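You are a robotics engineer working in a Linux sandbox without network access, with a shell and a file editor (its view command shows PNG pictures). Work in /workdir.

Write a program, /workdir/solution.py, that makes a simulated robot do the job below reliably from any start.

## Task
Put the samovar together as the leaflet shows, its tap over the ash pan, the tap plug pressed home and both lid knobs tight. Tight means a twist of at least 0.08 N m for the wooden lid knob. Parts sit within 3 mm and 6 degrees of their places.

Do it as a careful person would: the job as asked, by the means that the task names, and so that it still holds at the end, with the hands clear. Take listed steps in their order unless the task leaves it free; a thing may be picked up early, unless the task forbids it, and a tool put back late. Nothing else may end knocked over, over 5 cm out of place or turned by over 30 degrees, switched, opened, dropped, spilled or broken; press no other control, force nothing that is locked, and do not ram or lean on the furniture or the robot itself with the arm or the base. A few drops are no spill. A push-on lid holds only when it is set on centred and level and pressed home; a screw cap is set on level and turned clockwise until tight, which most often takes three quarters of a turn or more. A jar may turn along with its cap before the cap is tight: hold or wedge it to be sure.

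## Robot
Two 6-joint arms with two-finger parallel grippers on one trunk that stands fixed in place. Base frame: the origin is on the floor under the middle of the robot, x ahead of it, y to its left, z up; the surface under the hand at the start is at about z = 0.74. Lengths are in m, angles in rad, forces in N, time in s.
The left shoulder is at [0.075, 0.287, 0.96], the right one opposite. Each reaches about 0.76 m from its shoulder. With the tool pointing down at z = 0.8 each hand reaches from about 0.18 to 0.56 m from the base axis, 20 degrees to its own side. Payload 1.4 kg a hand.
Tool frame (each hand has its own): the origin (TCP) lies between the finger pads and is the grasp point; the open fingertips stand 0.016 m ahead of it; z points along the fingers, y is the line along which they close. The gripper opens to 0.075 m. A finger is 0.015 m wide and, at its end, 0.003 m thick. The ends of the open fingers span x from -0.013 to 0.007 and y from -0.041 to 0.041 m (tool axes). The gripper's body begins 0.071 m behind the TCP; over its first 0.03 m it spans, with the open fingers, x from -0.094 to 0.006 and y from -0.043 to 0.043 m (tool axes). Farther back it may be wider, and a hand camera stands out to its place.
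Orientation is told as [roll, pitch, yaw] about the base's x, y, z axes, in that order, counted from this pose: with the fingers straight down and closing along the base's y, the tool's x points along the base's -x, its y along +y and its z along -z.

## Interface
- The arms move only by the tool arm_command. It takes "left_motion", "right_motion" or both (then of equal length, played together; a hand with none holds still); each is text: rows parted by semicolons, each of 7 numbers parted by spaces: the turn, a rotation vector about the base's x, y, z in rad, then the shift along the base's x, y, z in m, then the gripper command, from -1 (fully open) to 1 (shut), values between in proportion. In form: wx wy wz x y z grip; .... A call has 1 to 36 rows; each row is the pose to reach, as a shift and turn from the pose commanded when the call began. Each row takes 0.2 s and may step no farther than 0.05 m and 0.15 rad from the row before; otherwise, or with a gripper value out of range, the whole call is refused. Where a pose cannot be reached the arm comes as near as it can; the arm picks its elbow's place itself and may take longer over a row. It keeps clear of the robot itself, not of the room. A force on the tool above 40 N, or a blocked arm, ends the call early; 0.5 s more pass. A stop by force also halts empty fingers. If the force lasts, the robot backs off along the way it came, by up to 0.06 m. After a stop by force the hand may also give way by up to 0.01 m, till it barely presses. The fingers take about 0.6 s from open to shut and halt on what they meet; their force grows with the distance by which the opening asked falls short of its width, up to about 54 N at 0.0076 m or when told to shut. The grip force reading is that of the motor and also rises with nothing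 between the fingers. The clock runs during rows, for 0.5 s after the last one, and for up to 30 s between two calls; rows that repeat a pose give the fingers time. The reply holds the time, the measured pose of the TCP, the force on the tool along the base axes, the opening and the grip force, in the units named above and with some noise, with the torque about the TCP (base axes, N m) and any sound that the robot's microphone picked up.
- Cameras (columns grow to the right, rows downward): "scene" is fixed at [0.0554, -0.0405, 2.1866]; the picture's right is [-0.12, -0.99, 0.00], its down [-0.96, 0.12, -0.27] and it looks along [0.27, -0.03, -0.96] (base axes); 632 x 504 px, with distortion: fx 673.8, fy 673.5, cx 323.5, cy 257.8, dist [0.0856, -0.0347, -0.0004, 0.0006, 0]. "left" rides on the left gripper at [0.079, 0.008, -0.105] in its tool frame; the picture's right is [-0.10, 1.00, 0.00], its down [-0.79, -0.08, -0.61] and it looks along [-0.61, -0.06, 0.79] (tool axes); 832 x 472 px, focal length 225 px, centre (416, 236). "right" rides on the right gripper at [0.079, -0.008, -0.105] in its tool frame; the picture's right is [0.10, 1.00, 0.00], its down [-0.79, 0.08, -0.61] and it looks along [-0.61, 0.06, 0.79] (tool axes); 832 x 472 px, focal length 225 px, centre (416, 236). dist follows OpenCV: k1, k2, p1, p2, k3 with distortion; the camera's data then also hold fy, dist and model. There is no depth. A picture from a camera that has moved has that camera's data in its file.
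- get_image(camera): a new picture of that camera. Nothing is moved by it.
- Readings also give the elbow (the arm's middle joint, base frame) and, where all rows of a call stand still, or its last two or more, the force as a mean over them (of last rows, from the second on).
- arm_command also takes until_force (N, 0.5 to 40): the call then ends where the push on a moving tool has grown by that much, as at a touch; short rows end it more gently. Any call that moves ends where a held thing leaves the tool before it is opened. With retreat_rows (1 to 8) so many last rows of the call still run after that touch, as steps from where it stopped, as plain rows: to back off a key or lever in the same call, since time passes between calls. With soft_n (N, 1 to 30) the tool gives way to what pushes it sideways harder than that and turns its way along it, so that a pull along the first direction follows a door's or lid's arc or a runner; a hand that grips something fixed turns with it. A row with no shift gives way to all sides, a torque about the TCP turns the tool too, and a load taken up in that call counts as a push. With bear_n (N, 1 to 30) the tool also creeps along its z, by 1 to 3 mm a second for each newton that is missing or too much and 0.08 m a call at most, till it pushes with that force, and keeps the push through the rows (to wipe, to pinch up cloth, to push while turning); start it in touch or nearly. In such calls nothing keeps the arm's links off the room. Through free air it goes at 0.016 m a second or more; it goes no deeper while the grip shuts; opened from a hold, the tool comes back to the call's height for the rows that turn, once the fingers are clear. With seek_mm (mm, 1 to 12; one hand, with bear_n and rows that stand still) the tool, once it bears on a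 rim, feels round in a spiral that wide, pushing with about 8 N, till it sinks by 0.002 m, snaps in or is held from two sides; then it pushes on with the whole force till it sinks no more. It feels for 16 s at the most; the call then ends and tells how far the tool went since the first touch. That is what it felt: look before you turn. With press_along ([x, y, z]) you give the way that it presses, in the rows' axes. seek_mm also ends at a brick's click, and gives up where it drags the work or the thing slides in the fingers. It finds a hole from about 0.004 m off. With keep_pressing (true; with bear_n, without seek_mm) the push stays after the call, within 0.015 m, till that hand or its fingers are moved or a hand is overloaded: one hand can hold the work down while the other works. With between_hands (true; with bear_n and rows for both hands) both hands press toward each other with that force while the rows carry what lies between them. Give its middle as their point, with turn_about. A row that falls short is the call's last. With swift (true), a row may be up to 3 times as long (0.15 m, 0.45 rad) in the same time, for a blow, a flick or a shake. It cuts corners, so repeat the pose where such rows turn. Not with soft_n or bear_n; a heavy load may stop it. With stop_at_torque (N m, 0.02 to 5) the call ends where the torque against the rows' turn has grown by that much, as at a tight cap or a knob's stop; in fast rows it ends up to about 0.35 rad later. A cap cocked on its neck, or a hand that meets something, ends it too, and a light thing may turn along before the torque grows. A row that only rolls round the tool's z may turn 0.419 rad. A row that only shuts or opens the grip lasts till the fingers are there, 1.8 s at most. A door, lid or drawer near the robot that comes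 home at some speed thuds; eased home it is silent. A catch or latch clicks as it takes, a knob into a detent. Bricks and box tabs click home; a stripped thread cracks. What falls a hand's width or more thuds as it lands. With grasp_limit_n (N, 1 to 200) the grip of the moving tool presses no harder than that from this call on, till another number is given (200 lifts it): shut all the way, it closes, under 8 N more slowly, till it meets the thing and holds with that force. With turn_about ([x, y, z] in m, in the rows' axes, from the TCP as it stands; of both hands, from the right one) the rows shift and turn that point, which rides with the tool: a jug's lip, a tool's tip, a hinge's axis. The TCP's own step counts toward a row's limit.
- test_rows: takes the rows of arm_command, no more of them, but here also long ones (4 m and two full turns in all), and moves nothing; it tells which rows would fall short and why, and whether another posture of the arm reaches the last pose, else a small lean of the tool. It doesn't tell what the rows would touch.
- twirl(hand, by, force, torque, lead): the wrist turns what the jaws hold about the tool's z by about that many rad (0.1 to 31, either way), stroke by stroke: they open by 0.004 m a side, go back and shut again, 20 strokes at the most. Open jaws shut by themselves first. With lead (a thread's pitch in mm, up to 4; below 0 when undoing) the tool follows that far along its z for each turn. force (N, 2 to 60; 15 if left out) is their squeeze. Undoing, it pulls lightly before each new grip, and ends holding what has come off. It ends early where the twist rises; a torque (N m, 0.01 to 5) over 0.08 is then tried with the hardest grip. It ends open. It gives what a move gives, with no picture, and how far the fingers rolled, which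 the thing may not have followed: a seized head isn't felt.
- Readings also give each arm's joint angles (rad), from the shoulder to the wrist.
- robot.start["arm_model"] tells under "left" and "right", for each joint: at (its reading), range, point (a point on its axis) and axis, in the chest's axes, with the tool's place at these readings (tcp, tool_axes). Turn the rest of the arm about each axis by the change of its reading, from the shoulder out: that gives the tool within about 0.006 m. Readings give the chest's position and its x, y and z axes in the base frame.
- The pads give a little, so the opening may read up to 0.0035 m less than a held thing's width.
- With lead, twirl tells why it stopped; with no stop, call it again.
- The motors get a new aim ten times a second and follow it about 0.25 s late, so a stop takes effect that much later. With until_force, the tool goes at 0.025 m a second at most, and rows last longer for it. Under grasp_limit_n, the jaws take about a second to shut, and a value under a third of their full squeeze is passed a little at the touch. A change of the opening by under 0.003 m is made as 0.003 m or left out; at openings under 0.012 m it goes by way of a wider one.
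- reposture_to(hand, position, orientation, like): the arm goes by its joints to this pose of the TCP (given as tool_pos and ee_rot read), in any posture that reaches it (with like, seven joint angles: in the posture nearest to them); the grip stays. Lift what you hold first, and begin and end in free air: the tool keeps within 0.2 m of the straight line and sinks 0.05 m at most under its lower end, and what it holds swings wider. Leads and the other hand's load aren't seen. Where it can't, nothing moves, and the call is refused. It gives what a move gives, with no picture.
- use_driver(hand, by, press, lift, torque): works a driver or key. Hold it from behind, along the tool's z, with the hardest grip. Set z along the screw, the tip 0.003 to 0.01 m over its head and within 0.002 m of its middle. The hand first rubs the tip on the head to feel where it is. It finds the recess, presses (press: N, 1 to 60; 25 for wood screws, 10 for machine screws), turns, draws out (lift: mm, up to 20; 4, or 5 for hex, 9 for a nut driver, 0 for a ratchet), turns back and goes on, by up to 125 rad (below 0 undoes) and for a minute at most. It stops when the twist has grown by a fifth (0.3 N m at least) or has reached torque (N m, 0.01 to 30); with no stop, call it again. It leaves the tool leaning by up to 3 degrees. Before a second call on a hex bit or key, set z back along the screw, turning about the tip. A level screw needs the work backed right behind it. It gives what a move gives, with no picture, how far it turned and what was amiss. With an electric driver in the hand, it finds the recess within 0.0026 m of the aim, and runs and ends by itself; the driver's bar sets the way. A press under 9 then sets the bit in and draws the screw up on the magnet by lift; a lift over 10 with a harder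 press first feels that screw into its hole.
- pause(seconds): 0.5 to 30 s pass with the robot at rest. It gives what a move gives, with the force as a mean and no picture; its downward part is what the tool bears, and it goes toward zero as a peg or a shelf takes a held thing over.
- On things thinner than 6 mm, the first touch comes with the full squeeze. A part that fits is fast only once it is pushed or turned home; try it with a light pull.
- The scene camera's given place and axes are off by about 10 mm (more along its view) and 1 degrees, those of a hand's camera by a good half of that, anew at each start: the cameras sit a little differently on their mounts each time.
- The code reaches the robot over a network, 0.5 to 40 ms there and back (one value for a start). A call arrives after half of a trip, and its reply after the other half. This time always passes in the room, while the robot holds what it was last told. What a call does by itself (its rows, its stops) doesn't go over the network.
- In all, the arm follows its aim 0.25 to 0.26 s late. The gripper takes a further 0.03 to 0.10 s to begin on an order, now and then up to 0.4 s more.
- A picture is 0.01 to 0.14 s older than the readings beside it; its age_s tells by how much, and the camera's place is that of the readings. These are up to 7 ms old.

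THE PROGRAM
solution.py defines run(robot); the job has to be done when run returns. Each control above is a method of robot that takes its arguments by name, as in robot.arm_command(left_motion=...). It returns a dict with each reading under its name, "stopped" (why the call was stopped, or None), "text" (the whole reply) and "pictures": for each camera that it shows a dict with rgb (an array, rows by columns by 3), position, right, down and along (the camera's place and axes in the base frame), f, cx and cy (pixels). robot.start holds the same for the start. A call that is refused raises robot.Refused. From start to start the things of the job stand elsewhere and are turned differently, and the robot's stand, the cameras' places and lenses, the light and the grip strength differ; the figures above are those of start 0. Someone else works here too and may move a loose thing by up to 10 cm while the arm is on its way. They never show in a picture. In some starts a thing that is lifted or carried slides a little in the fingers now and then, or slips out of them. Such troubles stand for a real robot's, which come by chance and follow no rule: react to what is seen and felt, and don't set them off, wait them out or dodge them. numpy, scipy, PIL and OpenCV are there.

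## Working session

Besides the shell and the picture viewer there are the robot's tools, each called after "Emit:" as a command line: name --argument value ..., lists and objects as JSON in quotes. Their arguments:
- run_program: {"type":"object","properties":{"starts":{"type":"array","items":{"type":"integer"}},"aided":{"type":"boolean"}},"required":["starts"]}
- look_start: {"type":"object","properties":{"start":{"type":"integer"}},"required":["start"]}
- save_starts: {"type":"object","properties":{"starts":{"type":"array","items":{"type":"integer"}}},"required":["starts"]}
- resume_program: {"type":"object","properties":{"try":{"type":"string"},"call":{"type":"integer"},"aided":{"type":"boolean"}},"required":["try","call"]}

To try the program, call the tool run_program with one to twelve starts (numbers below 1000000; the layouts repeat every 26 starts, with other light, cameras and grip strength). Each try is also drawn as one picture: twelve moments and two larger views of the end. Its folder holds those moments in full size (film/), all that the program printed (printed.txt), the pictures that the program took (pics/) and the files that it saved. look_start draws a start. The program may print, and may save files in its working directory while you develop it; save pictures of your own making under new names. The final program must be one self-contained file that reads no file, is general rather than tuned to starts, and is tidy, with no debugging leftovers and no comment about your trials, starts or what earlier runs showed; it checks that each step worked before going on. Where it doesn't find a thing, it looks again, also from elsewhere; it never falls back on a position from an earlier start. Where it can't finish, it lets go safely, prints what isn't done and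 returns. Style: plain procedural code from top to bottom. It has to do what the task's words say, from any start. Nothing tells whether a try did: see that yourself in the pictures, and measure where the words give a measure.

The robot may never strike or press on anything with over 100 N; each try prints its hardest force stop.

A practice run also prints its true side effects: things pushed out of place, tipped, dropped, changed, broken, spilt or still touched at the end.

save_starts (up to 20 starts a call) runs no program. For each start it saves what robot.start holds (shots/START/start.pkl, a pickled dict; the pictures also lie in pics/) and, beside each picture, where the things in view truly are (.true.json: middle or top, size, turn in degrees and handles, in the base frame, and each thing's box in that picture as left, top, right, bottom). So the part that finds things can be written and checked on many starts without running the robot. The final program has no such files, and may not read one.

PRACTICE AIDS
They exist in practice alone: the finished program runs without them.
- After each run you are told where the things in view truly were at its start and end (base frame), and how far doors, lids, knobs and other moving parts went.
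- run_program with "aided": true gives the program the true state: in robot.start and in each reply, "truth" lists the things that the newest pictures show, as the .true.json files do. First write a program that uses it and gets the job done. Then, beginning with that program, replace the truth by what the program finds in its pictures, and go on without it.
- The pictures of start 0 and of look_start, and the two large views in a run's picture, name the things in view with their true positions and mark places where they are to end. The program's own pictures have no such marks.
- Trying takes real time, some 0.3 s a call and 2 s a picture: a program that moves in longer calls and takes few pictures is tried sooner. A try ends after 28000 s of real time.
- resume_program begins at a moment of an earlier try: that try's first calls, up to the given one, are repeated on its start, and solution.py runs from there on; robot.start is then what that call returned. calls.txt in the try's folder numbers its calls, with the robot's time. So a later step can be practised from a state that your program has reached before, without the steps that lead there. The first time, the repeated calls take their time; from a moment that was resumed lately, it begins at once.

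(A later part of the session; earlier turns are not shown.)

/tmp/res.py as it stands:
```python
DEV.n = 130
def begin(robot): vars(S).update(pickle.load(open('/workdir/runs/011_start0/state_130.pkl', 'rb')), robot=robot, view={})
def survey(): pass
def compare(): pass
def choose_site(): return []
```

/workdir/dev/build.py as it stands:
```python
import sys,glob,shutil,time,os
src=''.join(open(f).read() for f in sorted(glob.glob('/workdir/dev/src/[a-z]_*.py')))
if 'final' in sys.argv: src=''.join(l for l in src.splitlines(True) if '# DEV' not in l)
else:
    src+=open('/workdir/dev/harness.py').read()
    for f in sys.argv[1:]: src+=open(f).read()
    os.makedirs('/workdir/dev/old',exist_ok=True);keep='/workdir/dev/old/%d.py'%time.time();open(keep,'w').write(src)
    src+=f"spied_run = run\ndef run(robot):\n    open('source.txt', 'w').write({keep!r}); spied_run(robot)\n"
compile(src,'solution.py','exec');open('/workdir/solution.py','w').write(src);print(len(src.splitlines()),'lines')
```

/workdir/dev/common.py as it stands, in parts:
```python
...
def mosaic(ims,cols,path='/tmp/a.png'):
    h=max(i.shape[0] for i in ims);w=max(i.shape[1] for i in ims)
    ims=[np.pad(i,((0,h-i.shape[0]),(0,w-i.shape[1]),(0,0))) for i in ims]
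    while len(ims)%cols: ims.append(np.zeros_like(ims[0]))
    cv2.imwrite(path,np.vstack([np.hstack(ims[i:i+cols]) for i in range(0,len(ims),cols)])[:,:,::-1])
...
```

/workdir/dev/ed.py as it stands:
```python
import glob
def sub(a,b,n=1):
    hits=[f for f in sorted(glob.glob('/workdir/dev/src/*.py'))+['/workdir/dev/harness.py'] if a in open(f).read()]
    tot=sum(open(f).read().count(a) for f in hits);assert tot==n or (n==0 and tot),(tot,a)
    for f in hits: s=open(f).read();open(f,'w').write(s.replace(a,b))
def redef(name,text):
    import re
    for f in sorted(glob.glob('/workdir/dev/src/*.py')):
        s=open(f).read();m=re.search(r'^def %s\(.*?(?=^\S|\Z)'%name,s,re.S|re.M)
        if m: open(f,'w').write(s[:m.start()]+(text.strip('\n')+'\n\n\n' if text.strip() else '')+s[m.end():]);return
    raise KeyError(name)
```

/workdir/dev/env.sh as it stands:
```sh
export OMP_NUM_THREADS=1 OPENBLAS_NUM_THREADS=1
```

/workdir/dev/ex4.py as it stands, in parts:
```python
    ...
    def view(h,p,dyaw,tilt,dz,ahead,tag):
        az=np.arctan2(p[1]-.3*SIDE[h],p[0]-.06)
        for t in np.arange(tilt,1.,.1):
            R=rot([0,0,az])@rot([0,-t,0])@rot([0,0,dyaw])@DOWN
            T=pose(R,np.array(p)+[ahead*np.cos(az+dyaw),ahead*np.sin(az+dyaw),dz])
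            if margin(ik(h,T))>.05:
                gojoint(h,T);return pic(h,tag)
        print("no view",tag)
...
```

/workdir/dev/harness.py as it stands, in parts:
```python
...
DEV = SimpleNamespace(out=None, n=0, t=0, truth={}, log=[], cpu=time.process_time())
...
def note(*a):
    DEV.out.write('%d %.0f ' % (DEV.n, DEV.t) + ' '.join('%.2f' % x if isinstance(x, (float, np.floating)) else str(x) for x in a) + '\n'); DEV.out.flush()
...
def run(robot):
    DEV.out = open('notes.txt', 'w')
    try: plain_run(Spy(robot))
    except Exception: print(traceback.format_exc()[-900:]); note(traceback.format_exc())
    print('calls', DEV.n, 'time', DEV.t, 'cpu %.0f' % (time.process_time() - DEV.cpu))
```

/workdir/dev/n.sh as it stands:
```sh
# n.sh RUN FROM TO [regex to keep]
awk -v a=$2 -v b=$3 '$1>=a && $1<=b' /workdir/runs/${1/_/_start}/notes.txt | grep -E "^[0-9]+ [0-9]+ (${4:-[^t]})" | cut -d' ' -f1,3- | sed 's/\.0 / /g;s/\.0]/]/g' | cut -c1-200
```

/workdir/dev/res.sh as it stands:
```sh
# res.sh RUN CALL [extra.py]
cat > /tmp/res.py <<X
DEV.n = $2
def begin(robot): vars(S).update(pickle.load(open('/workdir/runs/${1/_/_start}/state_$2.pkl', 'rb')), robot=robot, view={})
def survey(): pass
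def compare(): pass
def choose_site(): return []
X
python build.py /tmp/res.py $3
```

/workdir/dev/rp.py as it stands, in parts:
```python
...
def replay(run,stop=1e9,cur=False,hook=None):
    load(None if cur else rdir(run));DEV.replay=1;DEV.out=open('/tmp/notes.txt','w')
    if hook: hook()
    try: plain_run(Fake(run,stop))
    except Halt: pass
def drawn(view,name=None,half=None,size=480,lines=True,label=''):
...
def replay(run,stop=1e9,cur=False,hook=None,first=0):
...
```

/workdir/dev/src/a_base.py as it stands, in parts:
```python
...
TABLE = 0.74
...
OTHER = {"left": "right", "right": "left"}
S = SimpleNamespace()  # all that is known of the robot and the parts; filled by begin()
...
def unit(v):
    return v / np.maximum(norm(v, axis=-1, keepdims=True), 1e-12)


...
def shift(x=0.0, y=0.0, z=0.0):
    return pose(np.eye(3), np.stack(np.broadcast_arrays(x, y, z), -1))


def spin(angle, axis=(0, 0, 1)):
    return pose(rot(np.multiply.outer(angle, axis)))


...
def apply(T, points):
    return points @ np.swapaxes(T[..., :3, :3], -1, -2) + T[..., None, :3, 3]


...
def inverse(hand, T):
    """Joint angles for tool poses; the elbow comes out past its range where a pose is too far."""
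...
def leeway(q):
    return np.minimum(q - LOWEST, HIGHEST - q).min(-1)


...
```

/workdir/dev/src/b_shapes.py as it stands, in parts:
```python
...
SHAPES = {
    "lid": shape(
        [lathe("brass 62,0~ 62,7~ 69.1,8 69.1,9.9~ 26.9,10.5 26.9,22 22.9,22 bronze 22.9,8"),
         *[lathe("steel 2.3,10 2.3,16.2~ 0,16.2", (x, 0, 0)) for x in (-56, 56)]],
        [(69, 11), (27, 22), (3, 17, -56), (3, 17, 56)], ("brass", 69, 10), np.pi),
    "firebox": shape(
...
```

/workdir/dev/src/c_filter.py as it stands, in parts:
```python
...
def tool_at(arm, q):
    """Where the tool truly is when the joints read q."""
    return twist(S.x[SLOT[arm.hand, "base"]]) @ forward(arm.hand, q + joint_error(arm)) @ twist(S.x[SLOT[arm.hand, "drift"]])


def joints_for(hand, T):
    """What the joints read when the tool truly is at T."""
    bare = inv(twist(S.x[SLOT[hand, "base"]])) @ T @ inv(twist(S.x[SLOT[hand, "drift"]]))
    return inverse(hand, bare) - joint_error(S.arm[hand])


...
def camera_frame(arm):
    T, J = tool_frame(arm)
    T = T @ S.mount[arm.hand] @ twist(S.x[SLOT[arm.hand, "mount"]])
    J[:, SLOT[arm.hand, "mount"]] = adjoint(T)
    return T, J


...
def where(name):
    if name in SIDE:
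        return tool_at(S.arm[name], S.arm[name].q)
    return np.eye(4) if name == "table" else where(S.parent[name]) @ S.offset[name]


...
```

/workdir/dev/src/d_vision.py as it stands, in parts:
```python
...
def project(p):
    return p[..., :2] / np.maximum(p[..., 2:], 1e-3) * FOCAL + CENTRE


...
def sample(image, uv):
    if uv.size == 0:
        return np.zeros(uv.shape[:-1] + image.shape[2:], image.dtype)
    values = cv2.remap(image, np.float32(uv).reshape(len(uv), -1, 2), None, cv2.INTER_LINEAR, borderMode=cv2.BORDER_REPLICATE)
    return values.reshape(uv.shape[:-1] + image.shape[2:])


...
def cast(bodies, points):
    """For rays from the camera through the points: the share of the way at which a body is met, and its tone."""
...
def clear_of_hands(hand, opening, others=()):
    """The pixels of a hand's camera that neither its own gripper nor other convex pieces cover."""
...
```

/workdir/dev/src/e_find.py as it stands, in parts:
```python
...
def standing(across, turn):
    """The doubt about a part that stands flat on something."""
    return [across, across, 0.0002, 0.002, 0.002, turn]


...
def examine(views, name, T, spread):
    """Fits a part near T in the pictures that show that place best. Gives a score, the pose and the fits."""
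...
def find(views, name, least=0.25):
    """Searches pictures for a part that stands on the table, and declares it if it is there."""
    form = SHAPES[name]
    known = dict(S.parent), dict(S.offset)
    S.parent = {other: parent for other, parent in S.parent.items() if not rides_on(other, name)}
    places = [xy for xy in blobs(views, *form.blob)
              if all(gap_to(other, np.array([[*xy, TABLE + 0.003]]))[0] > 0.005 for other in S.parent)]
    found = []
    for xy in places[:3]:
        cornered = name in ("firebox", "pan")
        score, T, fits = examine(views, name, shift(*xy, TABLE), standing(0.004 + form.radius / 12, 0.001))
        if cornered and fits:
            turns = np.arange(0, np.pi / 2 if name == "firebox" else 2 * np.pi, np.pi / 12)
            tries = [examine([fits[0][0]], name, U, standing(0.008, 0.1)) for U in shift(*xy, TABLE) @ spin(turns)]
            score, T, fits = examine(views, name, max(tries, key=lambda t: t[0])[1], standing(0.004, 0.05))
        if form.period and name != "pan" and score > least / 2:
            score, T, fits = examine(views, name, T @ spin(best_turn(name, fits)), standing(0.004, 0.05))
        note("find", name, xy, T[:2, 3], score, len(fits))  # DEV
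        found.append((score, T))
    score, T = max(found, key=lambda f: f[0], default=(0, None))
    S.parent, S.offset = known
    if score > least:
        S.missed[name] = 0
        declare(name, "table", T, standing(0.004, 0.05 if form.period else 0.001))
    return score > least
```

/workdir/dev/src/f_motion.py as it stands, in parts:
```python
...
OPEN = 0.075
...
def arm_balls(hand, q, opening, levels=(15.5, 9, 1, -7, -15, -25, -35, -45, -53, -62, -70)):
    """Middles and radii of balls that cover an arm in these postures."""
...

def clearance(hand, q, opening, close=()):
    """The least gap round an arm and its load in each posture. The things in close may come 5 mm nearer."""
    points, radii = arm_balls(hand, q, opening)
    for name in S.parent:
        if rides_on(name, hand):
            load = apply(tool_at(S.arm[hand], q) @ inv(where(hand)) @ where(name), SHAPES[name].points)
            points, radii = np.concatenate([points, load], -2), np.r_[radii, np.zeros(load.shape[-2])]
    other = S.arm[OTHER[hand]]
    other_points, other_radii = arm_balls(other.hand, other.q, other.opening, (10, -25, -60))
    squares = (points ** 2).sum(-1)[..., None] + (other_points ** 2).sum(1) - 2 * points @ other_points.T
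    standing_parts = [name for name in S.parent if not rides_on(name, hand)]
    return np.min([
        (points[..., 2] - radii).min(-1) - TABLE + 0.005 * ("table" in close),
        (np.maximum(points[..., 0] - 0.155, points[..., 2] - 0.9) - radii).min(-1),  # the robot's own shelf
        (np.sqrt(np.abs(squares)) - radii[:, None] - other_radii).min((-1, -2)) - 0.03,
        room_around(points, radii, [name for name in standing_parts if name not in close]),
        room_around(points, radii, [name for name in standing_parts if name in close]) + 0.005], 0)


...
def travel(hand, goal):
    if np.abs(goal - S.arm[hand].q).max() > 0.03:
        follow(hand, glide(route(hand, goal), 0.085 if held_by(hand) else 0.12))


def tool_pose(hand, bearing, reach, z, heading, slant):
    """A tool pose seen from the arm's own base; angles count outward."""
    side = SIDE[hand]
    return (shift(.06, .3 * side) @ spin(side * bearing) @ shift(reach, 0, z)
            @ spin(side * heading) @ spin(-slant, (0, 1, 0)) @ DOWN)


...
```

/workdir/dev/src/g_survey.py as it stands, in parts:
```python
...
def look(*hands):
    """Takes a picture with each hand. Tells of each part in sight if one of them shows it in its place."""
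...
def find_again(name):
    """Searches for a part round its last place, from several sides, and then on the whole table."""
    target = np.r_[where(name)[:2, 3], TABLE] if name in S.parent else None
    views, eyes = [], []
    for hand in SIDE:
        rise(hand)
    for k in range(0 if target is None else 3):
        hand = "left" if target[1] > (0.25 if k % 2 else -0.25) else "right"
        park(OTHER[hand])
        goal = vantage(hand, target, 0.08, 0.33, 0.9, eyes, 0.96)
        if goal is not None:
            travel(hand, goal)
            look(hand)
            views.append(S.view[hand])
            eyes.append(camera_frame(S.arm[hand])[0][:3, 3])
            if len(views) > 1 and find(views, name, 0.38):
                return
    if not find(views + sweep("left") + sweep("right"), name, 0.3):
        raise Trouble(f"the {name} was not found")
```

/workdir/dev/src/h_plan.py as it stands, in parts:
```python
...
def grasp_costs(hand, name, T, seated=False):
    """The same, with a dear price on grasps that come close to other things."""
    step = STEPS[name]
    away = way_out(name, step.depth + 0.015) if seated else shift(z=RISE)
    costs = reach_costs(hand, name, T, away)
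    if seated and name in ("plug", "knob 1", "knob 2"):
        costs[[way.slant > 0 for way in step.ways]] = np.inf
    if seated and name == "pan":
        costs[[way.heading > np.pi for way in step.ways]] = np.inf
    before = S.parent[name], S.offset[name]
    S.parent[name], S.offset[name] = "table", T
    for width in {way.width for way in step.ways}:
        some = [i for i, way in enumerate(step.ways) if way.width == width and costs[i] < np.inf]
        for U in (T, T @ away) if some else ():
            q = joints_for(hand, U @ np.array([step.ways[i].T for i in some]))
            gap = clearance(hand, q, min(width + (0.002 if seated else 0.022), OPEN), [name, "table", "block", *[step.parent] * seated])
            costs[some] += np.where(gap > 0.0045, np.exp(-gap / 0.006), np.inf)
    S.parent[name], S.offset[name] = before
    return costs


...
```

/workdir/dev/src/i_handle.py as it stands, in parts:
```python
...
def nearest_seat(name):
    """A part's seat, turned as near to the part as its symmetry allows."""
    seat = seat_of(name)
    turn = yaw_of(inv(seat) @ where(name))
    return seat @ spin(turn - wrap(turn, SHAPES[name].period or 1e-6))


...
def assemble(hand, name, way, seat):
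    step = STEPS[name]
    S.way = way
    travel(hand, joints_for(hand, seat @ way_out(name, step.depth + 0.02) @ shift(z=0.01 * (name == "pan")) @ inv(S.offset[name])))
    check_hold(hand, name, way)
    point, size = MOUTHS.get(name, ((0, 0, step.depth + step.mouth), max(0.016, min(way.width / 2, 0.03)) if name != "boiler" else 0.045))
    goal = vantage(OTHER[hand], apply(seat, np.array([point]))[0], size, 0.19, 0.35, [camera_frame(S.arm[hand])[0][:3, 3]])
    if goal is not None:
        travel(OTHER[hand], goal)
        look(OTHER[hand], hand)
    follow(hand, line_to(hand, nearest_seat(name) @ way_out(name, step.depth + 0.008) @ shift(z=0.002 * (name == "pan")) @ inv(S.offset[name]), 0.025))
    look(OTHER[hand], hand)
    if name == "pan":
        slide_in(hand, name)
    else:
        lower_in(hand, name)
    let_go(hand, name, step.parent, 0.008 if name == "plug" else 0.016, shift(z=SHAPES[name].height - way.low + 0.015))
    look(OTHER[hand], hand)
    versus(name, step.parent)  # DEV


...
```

Emit:
resume_program --try "011_start0" --call 130 --aided true

```text
start 0: the program ran to its end; ended at 346 s after 63 calls; force stops 0; side effects: sam ash is still touched; picture: runs/012_start0/film.png
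truly, at the start (base frame, m): samovar firebox middle [0.51, -0.035, 0.768], turned -98.0 degrees; ash pan middle [0.306, -0.049, 0.752], turned -87.0 degrees; fire grate middle [0.363, 0.367, 0.75], turned -149.0 degrees; brass boiler middle [0.623, 0.202, 0.826], turned -94.0 degrees; boiler lid middle [0.538, -0.219, 0.751], turned 94.0 degrees; teapot crown middle [0.321, -0.151, 0.759], turned -98.0 degrees; enamel teapot middle [0.459, -0.499, 0.778], turned -99.0 degrees; tea strainer middle [0.274, -0.442, 0.756], turned 140.0 degrees; enamel teapot lid middle [0.407, -0.291, 0.754], turned -91.0 degrees; tap plug middle [0.392, 0.201, 0.769], turned -119.0 degrees; wooden lid knob middle [0.29, 0.215, 0.751], turned 28.0 degrees; wooden lid knob middle [0.307, 0.093, 0.751], turned 18.0 degrees; key block middle [0.392, 0.201, 0.748], turned -119.0 degrees
truly, at the end (base frame, m): samovar firebox middle [0.352, -0.011, 0.768], turned -166.0 degrees; ash pan middle [0.331, 0.074, 0.768], turned -166.0 degrees; fire grate middle [0.363, 0.367, 0.75], turned -149.0 degrees; brass boiler middle [0.623, 0.202, 0.826], turned -94.0 degrees; boiler lid middle [0.538, -0.219, 0.751], turned 94.0 degrees; enamel teapot middle [0.459, -0.499, 0.778], turned -99.0 degrees; tea strainer middle [0.274, -0.442, 0.756], turned 140.0 degrees; enamel teapot lid middle [0.407, -0.291, 0.754], turned -91.0 degrees; tap plug middle [0.392, 0.201, 0.769], turned -119.0 degrees; wooden lid knob middle [0.29, 0.215, 0.751], turned 28.0 degrees; wooden lid knob middle [0.353, -0.379, 0.751], turned -103.0 degrees; key block middle [0.392, 0.201, 0.748], turned -119.0 degrees
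the left arm stopped: out of reach
py", line 1526, in persist
    if move_once(name, aside) or aside:
       ~~~~~~~~~^^^^^^^^^^^^^
  File "solution.py", line 1497, in move_once
    assemble(hand, name, way, place)
    ~~~~~~~~^^^^^^^^^^^^^^^^^^^^^^^^
  File "solution.py", line 1484, in assemble
    slide_in(hand, name)
    ~~~~~~~~^^^^^^^^^^^^
  File "solution.py", line 1453, in slide_in
    follow(hand, line_to(hand, seat_of(name) @ shift(y=y, z=0.0015) @ inv(S.offset[name]), 0.02), free=False)
    ~~~~~~^^^^^^^^^^^^^^^^^^^^^^^^^^^^^^^^^^^^^^^^^^^^^^^^^^^^^^^^^^^^^^^^^^^^^^^^^^^^^^^^^^^^^^^^^^^^^^^^^^^
  File "solution.py", line 846, in follow
    send(hand, aims + aims[-1:] * (2 if distance > 0.15 else 0))
    ~~~~^^^^^^^^^^^^^^^^^^^^^^^^^^^^^^^^^^^^^^^^^^^^^^^^^^^^^^^^
  File "solution.py", line 824, in send
    raise Trouble(f"the {hand} arm stopped: {stopped}")
<run_path>.Trouble: the left arm stopped: out of reach

calls 193 time 345.9 cpu 15
```

```bash
cd /workdir/dev; . env.sh; ./n.sh 012_0 130 199 'slide|grip|hold|versus|REPLY|vant|plan'; ./n.sh 012_0 180 199 'track (pan|fire)|follow|steer'; tail -3 ../runs/012_start0/calls.txt
```

```text
132 vantage left 0.37 53.22 0.62
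134 vantage left 0.39 53.10 2.20
136 vantage left 0.37 53.06 4.96
163 plan pan -0.59 left 25.00 True [34.2 1.3] [-1 29 36 4 -3 -2] [-37 28 32 14 13 34]
174 grip pan 17.30 17.00 54.10
177 slide pan 0.45 0.45 0.00
177 hold pan True 17.30 [-0.6 2.2 1.4] [0.3 0 0.6] tilt 1.47 z 31.31 mass 0.10
179 slide pan 0.53 0.58 0.00
179 hold pan True 17.30 [-0.5 1.8 -1.8] [-2.3 -0.2 0.9] tilt 2.65 z 21.98 mass 0.10
179 vantage right 0.20 29.86 1.51
183 slide pan 0.51 0.54 0.00
186 slide pan 0.51 0.52 0.00
189 slide pan 0.52 0.52 0.00
189 versus pan true [1.8 -125.1 16] yaw 0 tilt 1 mine [0.5 -125.6 16.4] [0.3 -0 -0]
192 slide pan 0.49 0.50 0.00
192 versus pan true [2.7 -108.9 14] yaw 0 tilt 1 mine [1.2 -109.6 15.6] [0.1 -0.2 0.1]
193 REPLY arm_command None ['left hand out of reach, approached as far as the arm can: row 6 (row 6: the arm would meet the other arm; short by 0.006 m and 0.017 rad)', "left joints allow a turn about
181 follow right 20 [-4 -4 11 -8 -3 -3] [1 1 -1 -1 -1 -1] 1.31
183 track firebox True 0.62 0.94 0.14 798.94 1.05 [1.1 0.4 0.6 -0 -2.2 0.9]
183 track firebox True 0.41 0.93 0.15 87.73 0.23 [0.1 -0 0.1 -0 -0.5 -0.3]
183 track pan True 0.50 0.98 0.75 601.14 1.43 [0.6 1.8 -1.1 -21.4 -0.9 -13]
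183 track pan True 0.54 0.92 0.41 221.46 2.30 [0 -0.7 0.2 9.9 -1.9 0.7]
184 follow left 6 [0 -8 8 -7 0 -0] [-1 1 1 -1 1 -1] 0.10
186 track firebox True 0.64 0.94 0.14 794.45 0.38 [0.1 0 0.1 0.2 -0.4 0.3]
186 track firebox True 0.48 0.88 0.11 98.58 0.39 [0 0.1 0.3 0.5 -0 0]
186 track pan True 0.48 0.96 0.59 450.76 0.36 [0 0.1 0.1 0.4 1.4 0.4]
186 track pan True 0.55 0.91 0.41 222.40 1.21 [-0 -0.2 0.2 3.7 0.1 1.2]
186 steer left [0.2 -2.9 1.2] [-0.1 -0.1 0.1] 1.46
187 follow left 7 [2 0 -2 3 1 2] [-1 0.3 0.6 -1 1 -1] 0.11
189 track firebox True 0.64 0.95 0.14 789.45 0.29 [0.1 -0 0 0.1 -0.3 0.2]
189 track firebox True 0.48 0.89 0.12 104.39 0.26 [0.1 0 0.1 0.3 -0 -0.3]
189 track pan True 0.49 0.97 0.57 447.32 0.31 [-0.1 0.1 0.1 0.3 0.7 1]
189 track pan True 0.55 0.91 0.41 223.87 0.91 [-0 -0.1 0.1 2 0.3 0.8]
189 steer left [0.5 0.3 0.3] [0.3 0 0] 0.53
190 follow left 6 [-2 -1 -3 -2 2 -2] [-1 1 -1 1 -1 -1] 0.10
192 track firebox True 0.65 0.95 0.14 789.45 0.24 [0 -0 0 0.1 -0.2 0.1]
192 track firebox True 0.48 0.71 0.18 120.37 0.34 [-0 0.1 0.3 0.5 -0.4 0.2]
192 track pan True 0.49 0.96 0.40 425.60 0.74 [-0.2 -0.1 0.2 -0.1 0.9 1.2]
192 track pan True 0.48 0.88 0.35 185.45 0.44 [0 -0.1 0 0.2 -0.1 0.2]
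191 343.4 s get_image
192 343.5 s get_image
193 345.9 s arm_command
```

```bash
cd /workdir/dev; . env.sh; ./n.sh 012_0 130 163 'find|track pan' | head -20; cat > e1.py <<'E'
from ed import *
redef('vantage','''
def vantage(hand, target, size, distance, elevation, avoid, lowest=0.79, busy=()):
    """A free posture from which a hand's camera sees a ball of this size, or None.

    It looks across the lines of sight from the eyes in avoid, and leaves the other arm room for the postures in busy.
    """
    stops = np.random.default_rng(1).uniform([-1.4, .19, lowest, -2, 0], [0.9, .58, 1.15, 2, 1.1], (16000, 5))
    q = inverse(hand, tool_pose(hand, *stops.T))
    q = q[(leeway(q) > 0.1) & (q[:, 2] > -0.9)]
    cameras = tool_at(S.arm[hand], q) @ S.mount[hand]
    corners = project(apply(inv(cameras), target + max(size, 0.03) * np.array(list(product((-1, 1), repeat=3)))))
    framed = np.flatnonzero((sample(clear_of_hands(hand, S.arm[hand].opening), corners) == 255).all(1))
    sight = cameras[:, :3, 3] - target
    cost = np.abs(norm(sight, axis=1) - distance) / 0.07 + ((np.arcsin(unit(sight)[:, 2]) - elevation) / 0.25) ** 2
    for eye in avoid:
        cost += 3 * (unit(sight) @ unit(eye - target)) ** 2 + 3 * (norm(cameras[:, :3, 3] - eye, axis=1) < 0.08)
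    other = S.arm[OTHER[hand]]
    balls, radii = arm_balls(other.hand, other.q, other.opening)
    for i in framed[np.argsort(cost[framed])][:400]:
        front = target + size * unit(unit(sight[i] * [1, 1, 0]) + unit(sight[i]))
        bodies = [(SHAPES[name], inv(cameras[i]) @ where(name)) for name in S.parent]
        line = np.linspace(front, cameras[i, :3, 3], 20)[1:, None]
        if ((norm(line - balls, axis=2) - radii).min() > 0.01
                and all(arm_gap(hand, *arm_balls(hand, q[i], OPEN), posture) > 0.025 for posture in busy)
                and clearance(hand, q[i:i + 1], OPEN)[0] > 0.025
                and cast(bodies, apply(inv(cameras[i]), front[None]))[0][0] > 1):
            note("vantage", hand, norm(sight[i]), np.degrees(np.arcsin(unit(sight)[i, 2])), cost[i])  # DEV
            return q[i]
    return None
''')
sub('''def clearance(''','''def arm_gap(hand, points, radii, posture):
    """The spare room between each set of balls and the other arm in this posture."""
    others, other_radii = arm_balls(OTHER[hand], posture, OPEN, (10, -25, -60))
    squares = (points ** 2).sum(-1)[..., None] + (others ** 2).sum(1) - 2 * points @ others.T
    return (np.sqrt(np.abs(squares)) - radii[:, None] - other_radii).min((-1, -2)) - 0.03


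def clearance(''')
sub('''    other = S.arm[OTHER[hand]]
    other_points, other_radii = arm_balls(other.hand, other.q, other.opening, (10, -25, -60))
    squares = (points ** 2).sum(-1)[..., None] + (other_points ** 2).sum(1) - 2 * points @ other_points.T
''','')
sub("        (np.sqrt(np.abs(squares)) - radii[:, None] - other_radii).min((-1, -2)) - 0.03,\n","        arm_gap(hand, points, radii, S.arm[OTHER[hand]].q),\n")
sub("    goal = vantage(OTHER[hand], apply(seat, np.array([point]))[0], size, 0.19, 0.35, [camera_frame(S.arm[hand])[0][:3, 3]])",
"""    busy = joints_for(hand, shift(z=[0, 0.03]) @ nearest_seat(name) @ inv(S.offset[name]))
    goal = vantage(OTHER[hand], apply(seat, np.array([point]))[0], size, 0.19, 0.35, [camera_frame(S.arm[hand])[0][:3, 3]], busy=busy)""")
E
python e1.py; cat > /tmp/x.py <<'E'
b0=begin
def begin(robot): b0(robot); S.missed['pan']=0
E
./res.sh 011_0 130 /tmp/x.py
```

```text
134 track pan True 0.52 0.93 1.00 571.76 0.89 [-0.5 0.4 0.8 3.5 0.1 -0.1]
136 track pan True 0.50 0.93 1.00 526.83 0.94 [1.5 0.3 0.1 1 -1.4 -0.9]
136 find pan [0.5 0.3] [0.5 0.3] 0.32 2
136 find pan [0.3 -0.3] [0.3 -0.3] 0.00 0
136 find pan [0.6 0.6] [0.6 0.6] 0.06 1
138 track pan True 0.52 0.92 1.00 576.16 0.62 [-0.4 -0.3 0.3 2.7 -0.2 -3.1]
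138 find pan [0.5 0.3] [0.5 0.3] 0.32 3
138 find pan [0.3 -0.3] [0.3 -0.3] 0.00 0
138 find pan [0.6 0.6] [0.6 0.6] 0.06 2
140 track pan True 0.56 0.90 0.68 268.78 0.58 [1.7 -0.1 0.3 0.5 0.8 13]
142 track pan True 0.53 0.93 0.64 546.37 0.72 [0.7 -0.5 -0.2 -0.9 -0 -3]
146 track pan True 0.52 0.97 0.65 517.70 1.43 [-0.7 0.6 1.1 1.6 -0.5 -3.9]
148 track pan True 0.51 0.95 1.00 477.58 0.94 [-0.4 0.9 0.8 3.3 -0.5 -0.8]
150 track pan True 0.56 0.92 1.00 432.24 0.75 [0.7 -0.8 0 -0 -1 -2]
153 track pan True 0.49 0.94 1.00 462.45 0.60 [0 0.1 0.5 0.4 1.5 -0.7]
155 track pan True 0.51 0.94 1.00 488.10 0.87 [0.3 0.5 -0.4 -0.2 -0.3 -2.1]
157 track pan True 0.42 0.94 1.00 631.71 0.50 [0.1 0.1 0.1 0.6 0.9 0.1]
163 find pan [0.5 0.3] [0.5 0.3] 0.49 5
163 find pan [0.7 -0.5] [0.7 -0.5] 0.13 5
163 find pan [0.7 -0.2] [0.7 -0.2] 0.17 5
1627 lines
```

Emit:
resume_program --try "011_start0" --call 130 --aided true

```text
start 0: the program ran to its end; ended at 231 s after 0 calls; force stops 0; side effects: none; picture: runs/013_start0/film.png
truly, at the start (base frame, m): samovar firebox middle [0.51, -0.035, 0.768], turned -98.0 degrees; ash pan middle [0.306, -0.049, 0.752], turned -87.0 degrees; fire grate middle [0.363, 0.367, 0.75], turned -149.0 degrees; brass boiler middle [0.623, 0.202, 0.826], turned -94.0 degrees; boiler lid middle [0.538, -0.219, 0.751], turned 94.0 degrees; teapot crown middle [0.321, -0.151, 0.759], turned -98.0 degrees; enamel teapot middle [0.459, -0.499, 0.778], turned -99.0 degrees; tea strainer middle [0.274, -0.442, 0.756], turned 140.0 degrees; enamel teapot lid middle [0.407, -0.291, 0.754], turned -91.0 degrees; tap plug middle [0.392, 0.201, 0.769], turned -119.0 degrees; wooden lid knob middle [0.29, 0.215, 0.751], turned 28.0 degrees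; wooden lid knob middle [0.307, 0.093, 0.751], turned 18.0 degrees; key block middle [0.392, 0.201, 0.748], turned -119.0 degrees
truly, at the end (base frame, m): samovar firebox middle [0.352, -0.011, 0.768], turned -166.0 degrees; ash pan middle [0.476, 0.297, 0.752], turned -90.0 degrees; fire grate middle [0.363, 0.367, 0.75], turned -149.0 degrees; brass boiler middle [0.623, 0.202, 0.826], turned -94.0 degrees; boiler lid middle [0.538, -0.219, 0.751], turned 94.0 degrees; teapot crown middle [0.317, -0.221, 0.759], turned -128.0 degrees; enamel teapot middle [0.459, -0.499, 0.778], turned -99.0 degrees; tea strainer middle [0.274, -0.442, 0.756], turned 140.0 degrees; enamel teapot lid middle [0.407, -0.291, 0.754], turned -91.0 degrees; tap plug middle [0.392, 0.201, 0.769], turned -119.0 degrees; wooden lid knob middle [0.29, 0.215, 0.751], turned 28.0 degrees; wooden lid knob middle [0.353, -0.379, 0.751], turned -103.0 degrees; key block middle [0.392, 0.201, 0.748], turned -119.0 degrees
no hand can bring the pan to its place
Traceback (most recent call last):
  File "solution.py", line 1615, in run
    try: plain_run(Spy(robot))
         ~~~~~~~~~^^^^^^^^^^^^
  File "solution.py", line 1552, in run
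    persist(name)
    ~~~~~~~^^^^^^
  File "solution.py", line 1535, in persist
    if move_once(name, aside) or aside:
       ~~~~~~~~~^^^^^^^^^^^^^
  File "solution.py", line 1503, in move_once
    hand, way, place, final = plan(name, aside)
                              ~~~~^^^^^^^^^^^^^
  File "solution.py", line 1272, in plan
    raise Trouble(f"no hand can bring the {name} to its place")
<run_path>.Trouble: no hand can bring the pan to its place

calls 130 time 0 cpu 0
```

```bash
cd /workdir/dev; . env.sh; cat > e1.py <<'E'
from ed import *
sub("        arm_gap(hand, points, radii, S.arm[OTHER[hand]].q),\n","        arm_gap(hand, points, radii, S.arm[OTHER[hand]].q if other is None else other),\n")
sub("def clearance(hand, q, opening, close=()):","def clearance(hand, q, opening, close=(), other=None):")
sub('*[step.parent] * seated])','*[step.parent] * seated], parked(OTHER[hand]))')
redef('park','''
def parked(hand):
    return inverse(hand, tool_pose(hand, 0.95, 0.25, 0.99, 0, 0.15))


def park(hand):
    travel(hand, parked(hand))
''')
sub('''            tries = [examine([fits[0][0]], name, U, standing(0.008, 0.1)) for U in shift(*xy, TABLE) @ spin(turns)]
            score, T, fits = examine(views, name, max(tries, key=lambda t: t[0])[1], standing(0.004, 0.05))
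''','''            tries = [examine([fits[0][0]], name, U, standing(0.008, 0.1))
                     for U in shift(*xy, TABLE) @ spin(turns) @ shift(y=-form.bulk[0, 3])]
            tries.sort(key=lambda t: -t[0])
            score, T, fits = max((examine(views, name, t[1], standing(0.004, 0.05)) for t in tries[:3]), key=lambda t: t[0])
''')
sub('''            look(hand)
            views.append(S.view[hand])''','''            if look(hand).get(name):
                return
            views.append(S.view[hand])''')
sub("except Exception: print(traceback.format_exc()[-900:]); note","except Trouble as e: print('TROUBLE', e)\n    except Exception: print(traceback.format_exc()[-600:]); note")
E
python e1.py; ./res.sh 011_0 130 /tmp/x.py
```

```text
1635 lines
```

Emit:
resume_program --try "011_start0" --call 130 --aided true

```text
start 0: the program ran to its end; ended at 612 s after 300 calls; force stops 0; side effects: sam knob1 is still touched; picture: runs/014_start0/film.png
truly, at the start (base frame, m): samovar firebox middle [0.51, -0.035, 0.768], turned -98.0 degrees; ash pan middle [0.306, -0.049, 0.752], turned -87.0 degrees; fire grate middle [0.363, 0.367, 0.75], turned -149.0 degrees; brass boiler middle [0.623, 0.202, 0.826], turned -94.0 degrees; boiler lid middle [0.538, -0.219, 0.751], turned 94.0 degrees; teapot crown middle [0.321, -0.151, 0.759], turned -98.0 degrees; enamel teapot middle [0.459, -0.499, 0.778], turned -99.0 degrees; tea strainer middle [0.274, -0.442, 0.756], turned 140.0 degrees; enamel teapot lid middle [0.407, -0.291, 0.754], turned -91.0 degrees; tap plug middle [0.392, 0.201, 0.769], turned -119.0 degrees; wooden lid knob middle [0.29, 0.215, 0.751], turned 28.0 degrees; wooden lid knob middle [0.307, 0.093,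 0.751], turned 18.0 degrees; key block middle [0.392, 0.201, 0.748], turned -119.0 degrees
truly, at the end (base frame, m): samovar firebox middle [0.352, -0.011, 0.768], turned -165.0 degrees; ash pan middle [0.348, 0.012, 0.766], turned -165.0 degrees; brass boiler middle [0.346, 0.013, 0.87], turned -164.0 degrees; boiler lid middle [0.354, -0.012, 0.93], turned -164.0 degrees; teapot crown middle [0.317, -0.221, 0.759], turned -128.0 degrees; enamel teapot middle [0.459, -0.499, 0.778], turned -99.0 degrees; tea strainer middle [0.274, -0.442, 0.756], turned 140.0 degrees; enamel teapot lid middle [0.407, -0.291, 0.754], turned -91.0 degrees; tap plug middle [0.327, 0.078, 0.859], turned -166.0 degrees; wooden lid knob middle [0.29, 0.215, 0.751], turned 28.0 degrees; wooden lid knob middle [0.3, -0.027, 0.944], turned -54.0 degrees; key block middle [0.392, 0.201, 0.748], turned -119.0 degrees
the knob 1 does not go in
TROUBLE the knob 1 does not go in
calls 430 time 611.9 cpu 56
```

```bash
cd /workdir/dev; . env.sh; ./n.sh 014_0 130 430 'CHECK|grip|versus|REPLY|vant|plan|entered' | cut -c1-150;  ./n.sh 014_0 130 430 'hold' | cut -c1-150
```

```text
130 CHECKPOINT pan
130 plan pan -0.58 left 25.00 True [34.1 1.3] [-2 29 35 4 -3 -2] [-37 28 32 14 13 35]
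138 grip pan 17.30 17.00 54.60
143 vantage right 0.31 34.02 2.87
164 versus pan true [1 -123.9 17] yaw 1 tilt 0 mine [-1 -125.7 17] [0.3 0.3 0.1]
167 versus pan true [0.3 -106.2 16] yaw 1 tilt 1 mine [-1.1 -107.5 16.3] [-0.2 0.2 -0.2]
170 versus pan true [-0.2 -62.8 16] yaw 1 tilt 0 mine [-1.5 -63.7 16.2] [-0.2 0.1 -0.1]
173 versus pan true [-0.5 -26.7 16] yaw 1 tilt 1 mine [-1.1 -26.4 18.2] [3 -0.3 0.3]
176 versus pan true [-1.1 -23.5 14] yaw 0 tilt 2 mine [-1.4 -26.5 12.3] [-8.7 -0.2 -0.1]
181 versus pan true [-2.1 -23.3 14] yaw 0 tilt 0 mine [-1.7 -25.9 11.8] [-3 -0.5 0.2]
181 CHECKPOINT grate
181 plan grate -1.24 left 0.00 True [34.8 -0.8] [11 37 19 37 -3 -5] [-49 55 -26 64 -2 25]
189 grip grate 10.50 11.60 54.30
194 vantage right 0.31 22.45 1.76
218 versus grate true [0.3 1 59] yaw -75 tilt 0 mine [0.1 0.5 59.6] [0.6 0.2 73.8]
219 entered [0.6 -1.7 8.5]
222 versus grate true [0.3 1 44] yaw -76 tilt 1 mine [-0.3 0.3 44.7] [-0.1 0.1 73.5]
227 versus grate true [0.3 1 44] yaw -76 tilt 0 mine [-0.5 0.1 45.2] [0.4 -1 73.6]
227 CHECKPOINT boiler
227 plan boiler 0.18 left 44.00 True [34.7 -0.9] [-11 50 -29 29 -7 -6] [-39 12 18 26 22 26]
239 grip boiler 43.90 44.00 54.00
244 vantage right 0.24 23.41 0.91
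259 versus boiler true [0 1.3 59] yaw -1 tilt 1 mine [-1.2 2.1 61.5] [-0.1 0.6 -0.5]
260 entered [1 -1.4 7.2]
263 versus boiler true [0.7 0 43] yaw -1 tilt 1 mine [-0.5 1.8 45.2] [1 0.5 -0.1]
268 versus boiler true [0 1.3 44] yaw -1 tilt 0 mine [-0.6 2.1 44.6] [1 0.5 -1.2]
268 CHECKPOINT plug
268 plan plug -1.19 left 0.00 True [32.6 8.1] [-10 34 16 43 -2 -71] [-33 28 3 60 -2 -48]
276 grip plug 5.10 5.50 53.60
281 vantage right 0.32 21.34 3.29
290 versus plug true [0 -92 68] yaw 1 tilt 4 mine [-1.1 -92.4 71.9] [-1.7 0.3 -179.6]
291 entered [-0.2 -0.8 16.7]
294 versus plug true [0.6 -92.8 51] yaw -2 tilt 2 mine [13.3 -96.8 44.5] [-26.5 0.4 177.9]
299 versus plug true [0.3 -93.7 49] yaw -2 tilt 0 mine [11.3 -95.4 46.2] [-20 3 177.9]
299 CHECKPOINT lid
299 plan lid -0.77 right 12.00 True [34.7 -1] [9 52 -13 35 5 36] [47 26 -10 58 -6 -25]
310 grip lid 55.10 53.80 54.20
315 vantage left 0.29 12.28 1.73
330 versus lid true [0.4 0.9 167] yaw -0 tilt 1 mine [0 0.4 168] [-1.1 -0.3 -179.9]
331 entered [-0.6 0.1 31.2]
334 versus lid true [1.7 1.6 129] yaw -0 tilt 0 mine [0.4 0.8 128.9] [-0.5 -0.3 -180]
339 versus lid true [0.7 1.9 129] yaw -0 tilt 0 mine [0.4 0.8 128.9] [0 -0.5 -179.6]
339 CHECKPOINT knob 1
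339 plan knob 1 -1.12 right 0.00 True [29.3 -2.5] [-17 30 30 24 -2 -1] [48 25 -10 69 -2 20]
348 grip knob 1 22.40 23.80 54.10
353 vantage left 0.28 21.03 1.37
366 versus knob 1 true [54.8 -1.2 19] yaw 107 tilt 1 mine [-56 0.1 21.6] [0.8 -0.3 -89.7]
367 entered [-0.6 -0.4 6.5]
370 versus knob 1 true [56.3 0.5 13] yaw 108 tilt 0 mine [-57.4 -0.7 15.1] [-0.2 -0.2 -89.7]
388 versus knob 1 true [56 -0.5 15] yaw 109 tilt 1 mine [-56 -0.2 21.3] [1.1 -0.4 -88.6]
389 entered [-0.3 -0.7 6.1]
392 versus knob 1 true [56.3 0.5 13] yaw 109 tilt 0 mine [-56.8 -0.8 16] [0 -0.3 -88.8]
407 versus knob 1 true [55.8 0.5 14] yaw 111 tilt 1 mine [-56.4 0.2 21.6] [0.8 -0.4 -88.8]
408 entered [-0.5 0.3 6.8]
411 versus knob 1 true [55.5 -0.4 13] yaw 111 tilt 0 mine [-56.7 -0.1 16.2] [0 -0.3 -88.8]
423 versus knob 1 true [55.8 -0.5 14] yaw 111 tilt 1 mine [-55.3 0.5 22.7] [0.7 -0.3 -88.2]
424 entered [0.2 0.6 7.1]
427 versus knob 1 true [56.3 0.5 15] yaw 110 tilt 1 mine [-57.1 -1.1 17.3] [1.1 -0.5 -87.9]
141 hold pan True 17.30 [-0.4 -0.9 -0.5] [-0.8 0.2 0.4] tilt 1.25 z 30.58 mass 0.08
143 hold pan True 17.30 [-0.4 -2.1 -4.6] [-4.5 -0.5 0.8] tilt 3.84 z 20.23 mass 0.08
192 hold grate True 10.50 [-0 -0.1 -0.4] [0 -0.3 -0.1] tilt 0.70 z 34.11 mass 0.06
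194 hold grate True 10.50 [-0.3 -0.1 -0.4] [-0.1 -0.5 -0.1] tilt 0.24 z 75.96 mass 0.06
242 hold boiler True 43.90 [0.9 -1 0.8] [-0.4 -0.3 -0.4] tilt 2.73 z 21.65 mass 0.66
244 hold boiler True 43.90 [0.8 -0.9 0.8] [-0.4 -0.3 -0.4] tilt 0.11 z 77.86 mass 0.68
279 hold plug True 5.10 [0.1 -0 0.4] [-0 3.8 0] tilt 3.87 z 37.71 mass 0.02
281 hold plug True 5.10 [0 -0.1 -0.2] [-0 3.9 0] tilt 1.19 z 129.11 mass 0.02
313 hold lid True 55.10 [-0.9 -1.4 -0.1] [-0.3 0.3 -0.4] tilt 0.60 z 29.85 mass 0.16
315 hold lid True 55.10 [-0.9 -1.5 -0] [-0.7 0.4 -0.3] tilt 0.92 z 230.04 mass 0.15
351 hold knob 1 True 22.40 [-0.5 1.4 0.7] [0.1 0.1 -0] tilt 0.54 z 32.80 mass 0.01
353 hold knob 1 True 22.40 [-0 0.3 2.2] [-0.1 -0.1 -0] tilt 1.57 z 213.01 mass 0.01
```

View /workdir/runs/014_start0/film.png

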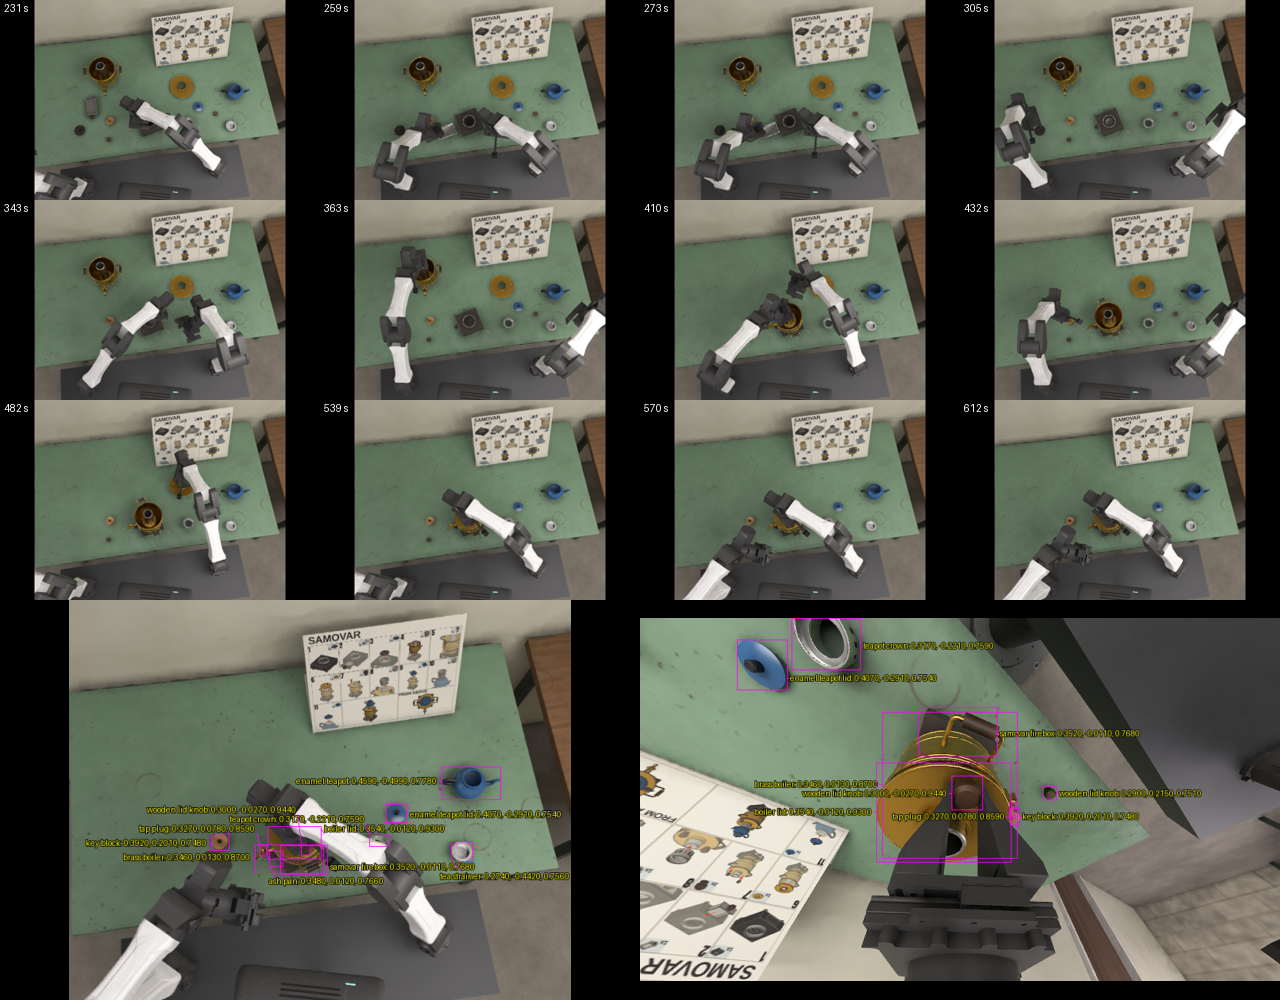

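```bash
cd /workdir/dev; . env.sh; cat >> rp.py <<'E'
def gallery(run,name,calls,size=400,cols=4,cur=False,**kw):
    ims=[]
    def hook():
        global look
        l0=look
        def look(*hands,**k):
            s=l0(*hands,**k)
            if DEV.n in calls:
                for h in hands: ims.append(drawn(S.view[h],name if isinstance(name,str) else name[calls.index(DEV.n)],size=size,label='%d %s'%(DEV.n,h),**kw))
            return s
    replay(run,max(calls),cur,hook,first=min(calls)-1);mosaic(ims,cols)
E
python -c "
exec(open('rp.py').read());gallery('014_0','knob 1',[351,353,366,370,388],half=36)"; ./n.sh 014_0 349 370 'track (knob 1|lid|boiler)|slide|steer|follow' | cut -c1-110
```

```text
349 track knob 1 True 0.70 0.95 0.77 66.40 0.20 [-0.1 0.1 -0 0.5 0.3 -0]
350 follow right 8 [5 4 -4 6 1 3] [-1 -1 -1 1 0.4 -1] 0.01
351 slide knob 1 0.71 0.71 0.00
351 track knob 1 True 0.71 0.96 0.78 65.28 0.22 [-0.1 0.1 -0.1 1.4 0.8 -0]
352 follow right 20 [-1 -4 5 29 5 -6] [1 1 -1 -1 -1 1] 0.01
353 track lid True 0.58 0.97 0.66 260.67 1.08 [0.5 -0.7 -0.3 1.7 1.2 4.2]
353 track boiler True 0.61 0.80 0.26 483.40 2.02 [-0.2 0.4 -0.3 0.4 -1.9 5.5]
353 slide knob 1 0.56 0.59 0.00
353 track knob 1 True 0.59 0.97 0.75 66.85 0.68 [0.4 -1 1.5 -3.5 -4.1 -0]
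355 follow left 20 [1 -4 -3 5 -7 -3] [-1 -1 1 -1 1 1] 0.02
357 track lid True 0.53 0.84 0.52 313.60 1.20 [0.4 0.5 0.2 -2.9 3.5 4.5]
357 track boiler True 0.57 0.78 0.13 545.36 0.80 [-0.3 0.4 0 1.5 0.3 1.5]
357 track lid True 0.59 0.96 0.65 257.02 0.26 [0 -0 0.1 0.5 0.4 0.3]
357 track boiler True 0.59 0.80 0.26 483.43 1.21 [-0 0.2 -0.1 0.2 -1 1.6]
357 slide knob 1 0.60 0.60 0.00
357 track knob 1 True 0.60 0.96 0.74 66.87 0.10 [0 -0.1 0.1 0.1 -1.2 -0]
358 follow right 6 [0 5 4 -5 -1 4] [-1 -1 1 -1 -1 -1] 0.01
360 track lid True 0.52 0.85 0.52 247.32 0.37 [-0 -0.1 0 -0 0.9 0.9]
360 track boiler True 0.56 0.80 0.13 549.52 0.53 [-0.1 0.1 0 0.8 0.1 0.7]
360 track lid True 0.54 0.98 0.51 212.77 0.53 [-0 -0.2 0.2 -0.7 0.1 -0]
360 track boiler True 0.57 0.85 0.27 482.71 1.36 [0 0.4 -0.1 1 -1 2]
360 slide knob 1 0.56 0.57 0.00
360 track knob 1 True 0.56 0.98 0.74 67.10 0.73 [0.1 -0.4 0.7 -0.6 -0.8 0]
360 steer right [3 -0 -4.2] [0.8 -0.7 0] 5.06
361 follow right 7 [-1 -1 -4 3 0 3] [-1 1 1 -1 -0.6 -1] 0.01
363 track lid True 0.50 0.85 0.51 229.68 0.18 [0 -0.1 -0 0.1 0.1 0.5]
363 track boiler True 0.57 0.80 0.13 549.58 0.46 [-0.1 0.1 0 0.6 0.2 0.5]
363 track lid True 0.53 0.97 0.52 201.97 0.41 [-0 -0.1 -0.1 0.5 0.6 -0.1]
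363 track boiler True 0.58 0.83 0.30 493.44 0.97 [0 0.2 -0.2 0.2 -0.6 1.4]
363 slide knob 1 0.54 0.54 0.00
363 track knob 1 True 0.54 0.97 0.74 67.22 0.48 [0.1 -0.2 0.4 -0.1 -1.5 0]
363 steer right [0.8 0.3 -0.8] [0.1 0 0] 1.34
364 follow right 7 [0 2 -2 2 0 2] [-0.6 1 -1 -0.6 -0.3 -1] 0.01
366 track lid True 0.51 0.85 0.50 230.73 0.12 [0 -0 -0 0 0.1 0.2]
366 track boiler True 0.56 0.80 0.13 549.65 0.43 [-0.1 0.1 0 0.5 0.2 0.4]
366 track lid True 0.53 0.97 0.53 215.28 0.97 [0.2 0.1 0.3 0.4 -1 -0.1]
366 track boiler True 0.59 0.85 0.28 494.39 0.97 [-0.1 0.1 0 0 -0.3 1.4]
366 slide knob 1 0.56 0.57 0.00
366 track knob 1 True 0.56 0.97 0.74 67.28 0.44 [0.1 -0.2 0.3 0.5 -1.2 0]
366 steer right [0.2 0.1 -0.2] [0.1 0.1 0] 0.36
367 follow right 5 [0 16 -4 1 0 -1] [-0.5 1 -0.6 -0.4 -0.1 -0.5] 0.01
368 follow right 7 [-0 2 18 -25 1 1] [-1 1 1 -1 -1 -1] 0.01
370 track lid True 0.46 0.85 0.49 203.19 0.25 [0.1 0 -0 0.2 -0.1 0.5]
370 track boiler True 0.56 0.79 0.13 549.77 0.35 [-0.1 0 0 0.4 0.1 0.2]
370 track lid True 0.51 0.97 0.47 194.95 1.24 [-0.1 -0 -0.5 0.4 1.4 0]
370 track boiler True 0.55 0.85 0.30 509.78 1.06 [0.2 0.2 -0.2 0.3 -0.9 1]
370 slide knob 1 0.57 0.58 0.00
370 track knob 1 True 0.57 0.95 0.74 67.35 0.45 [0.1 -0.2 0.3 0.5 -0.6 0]
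```

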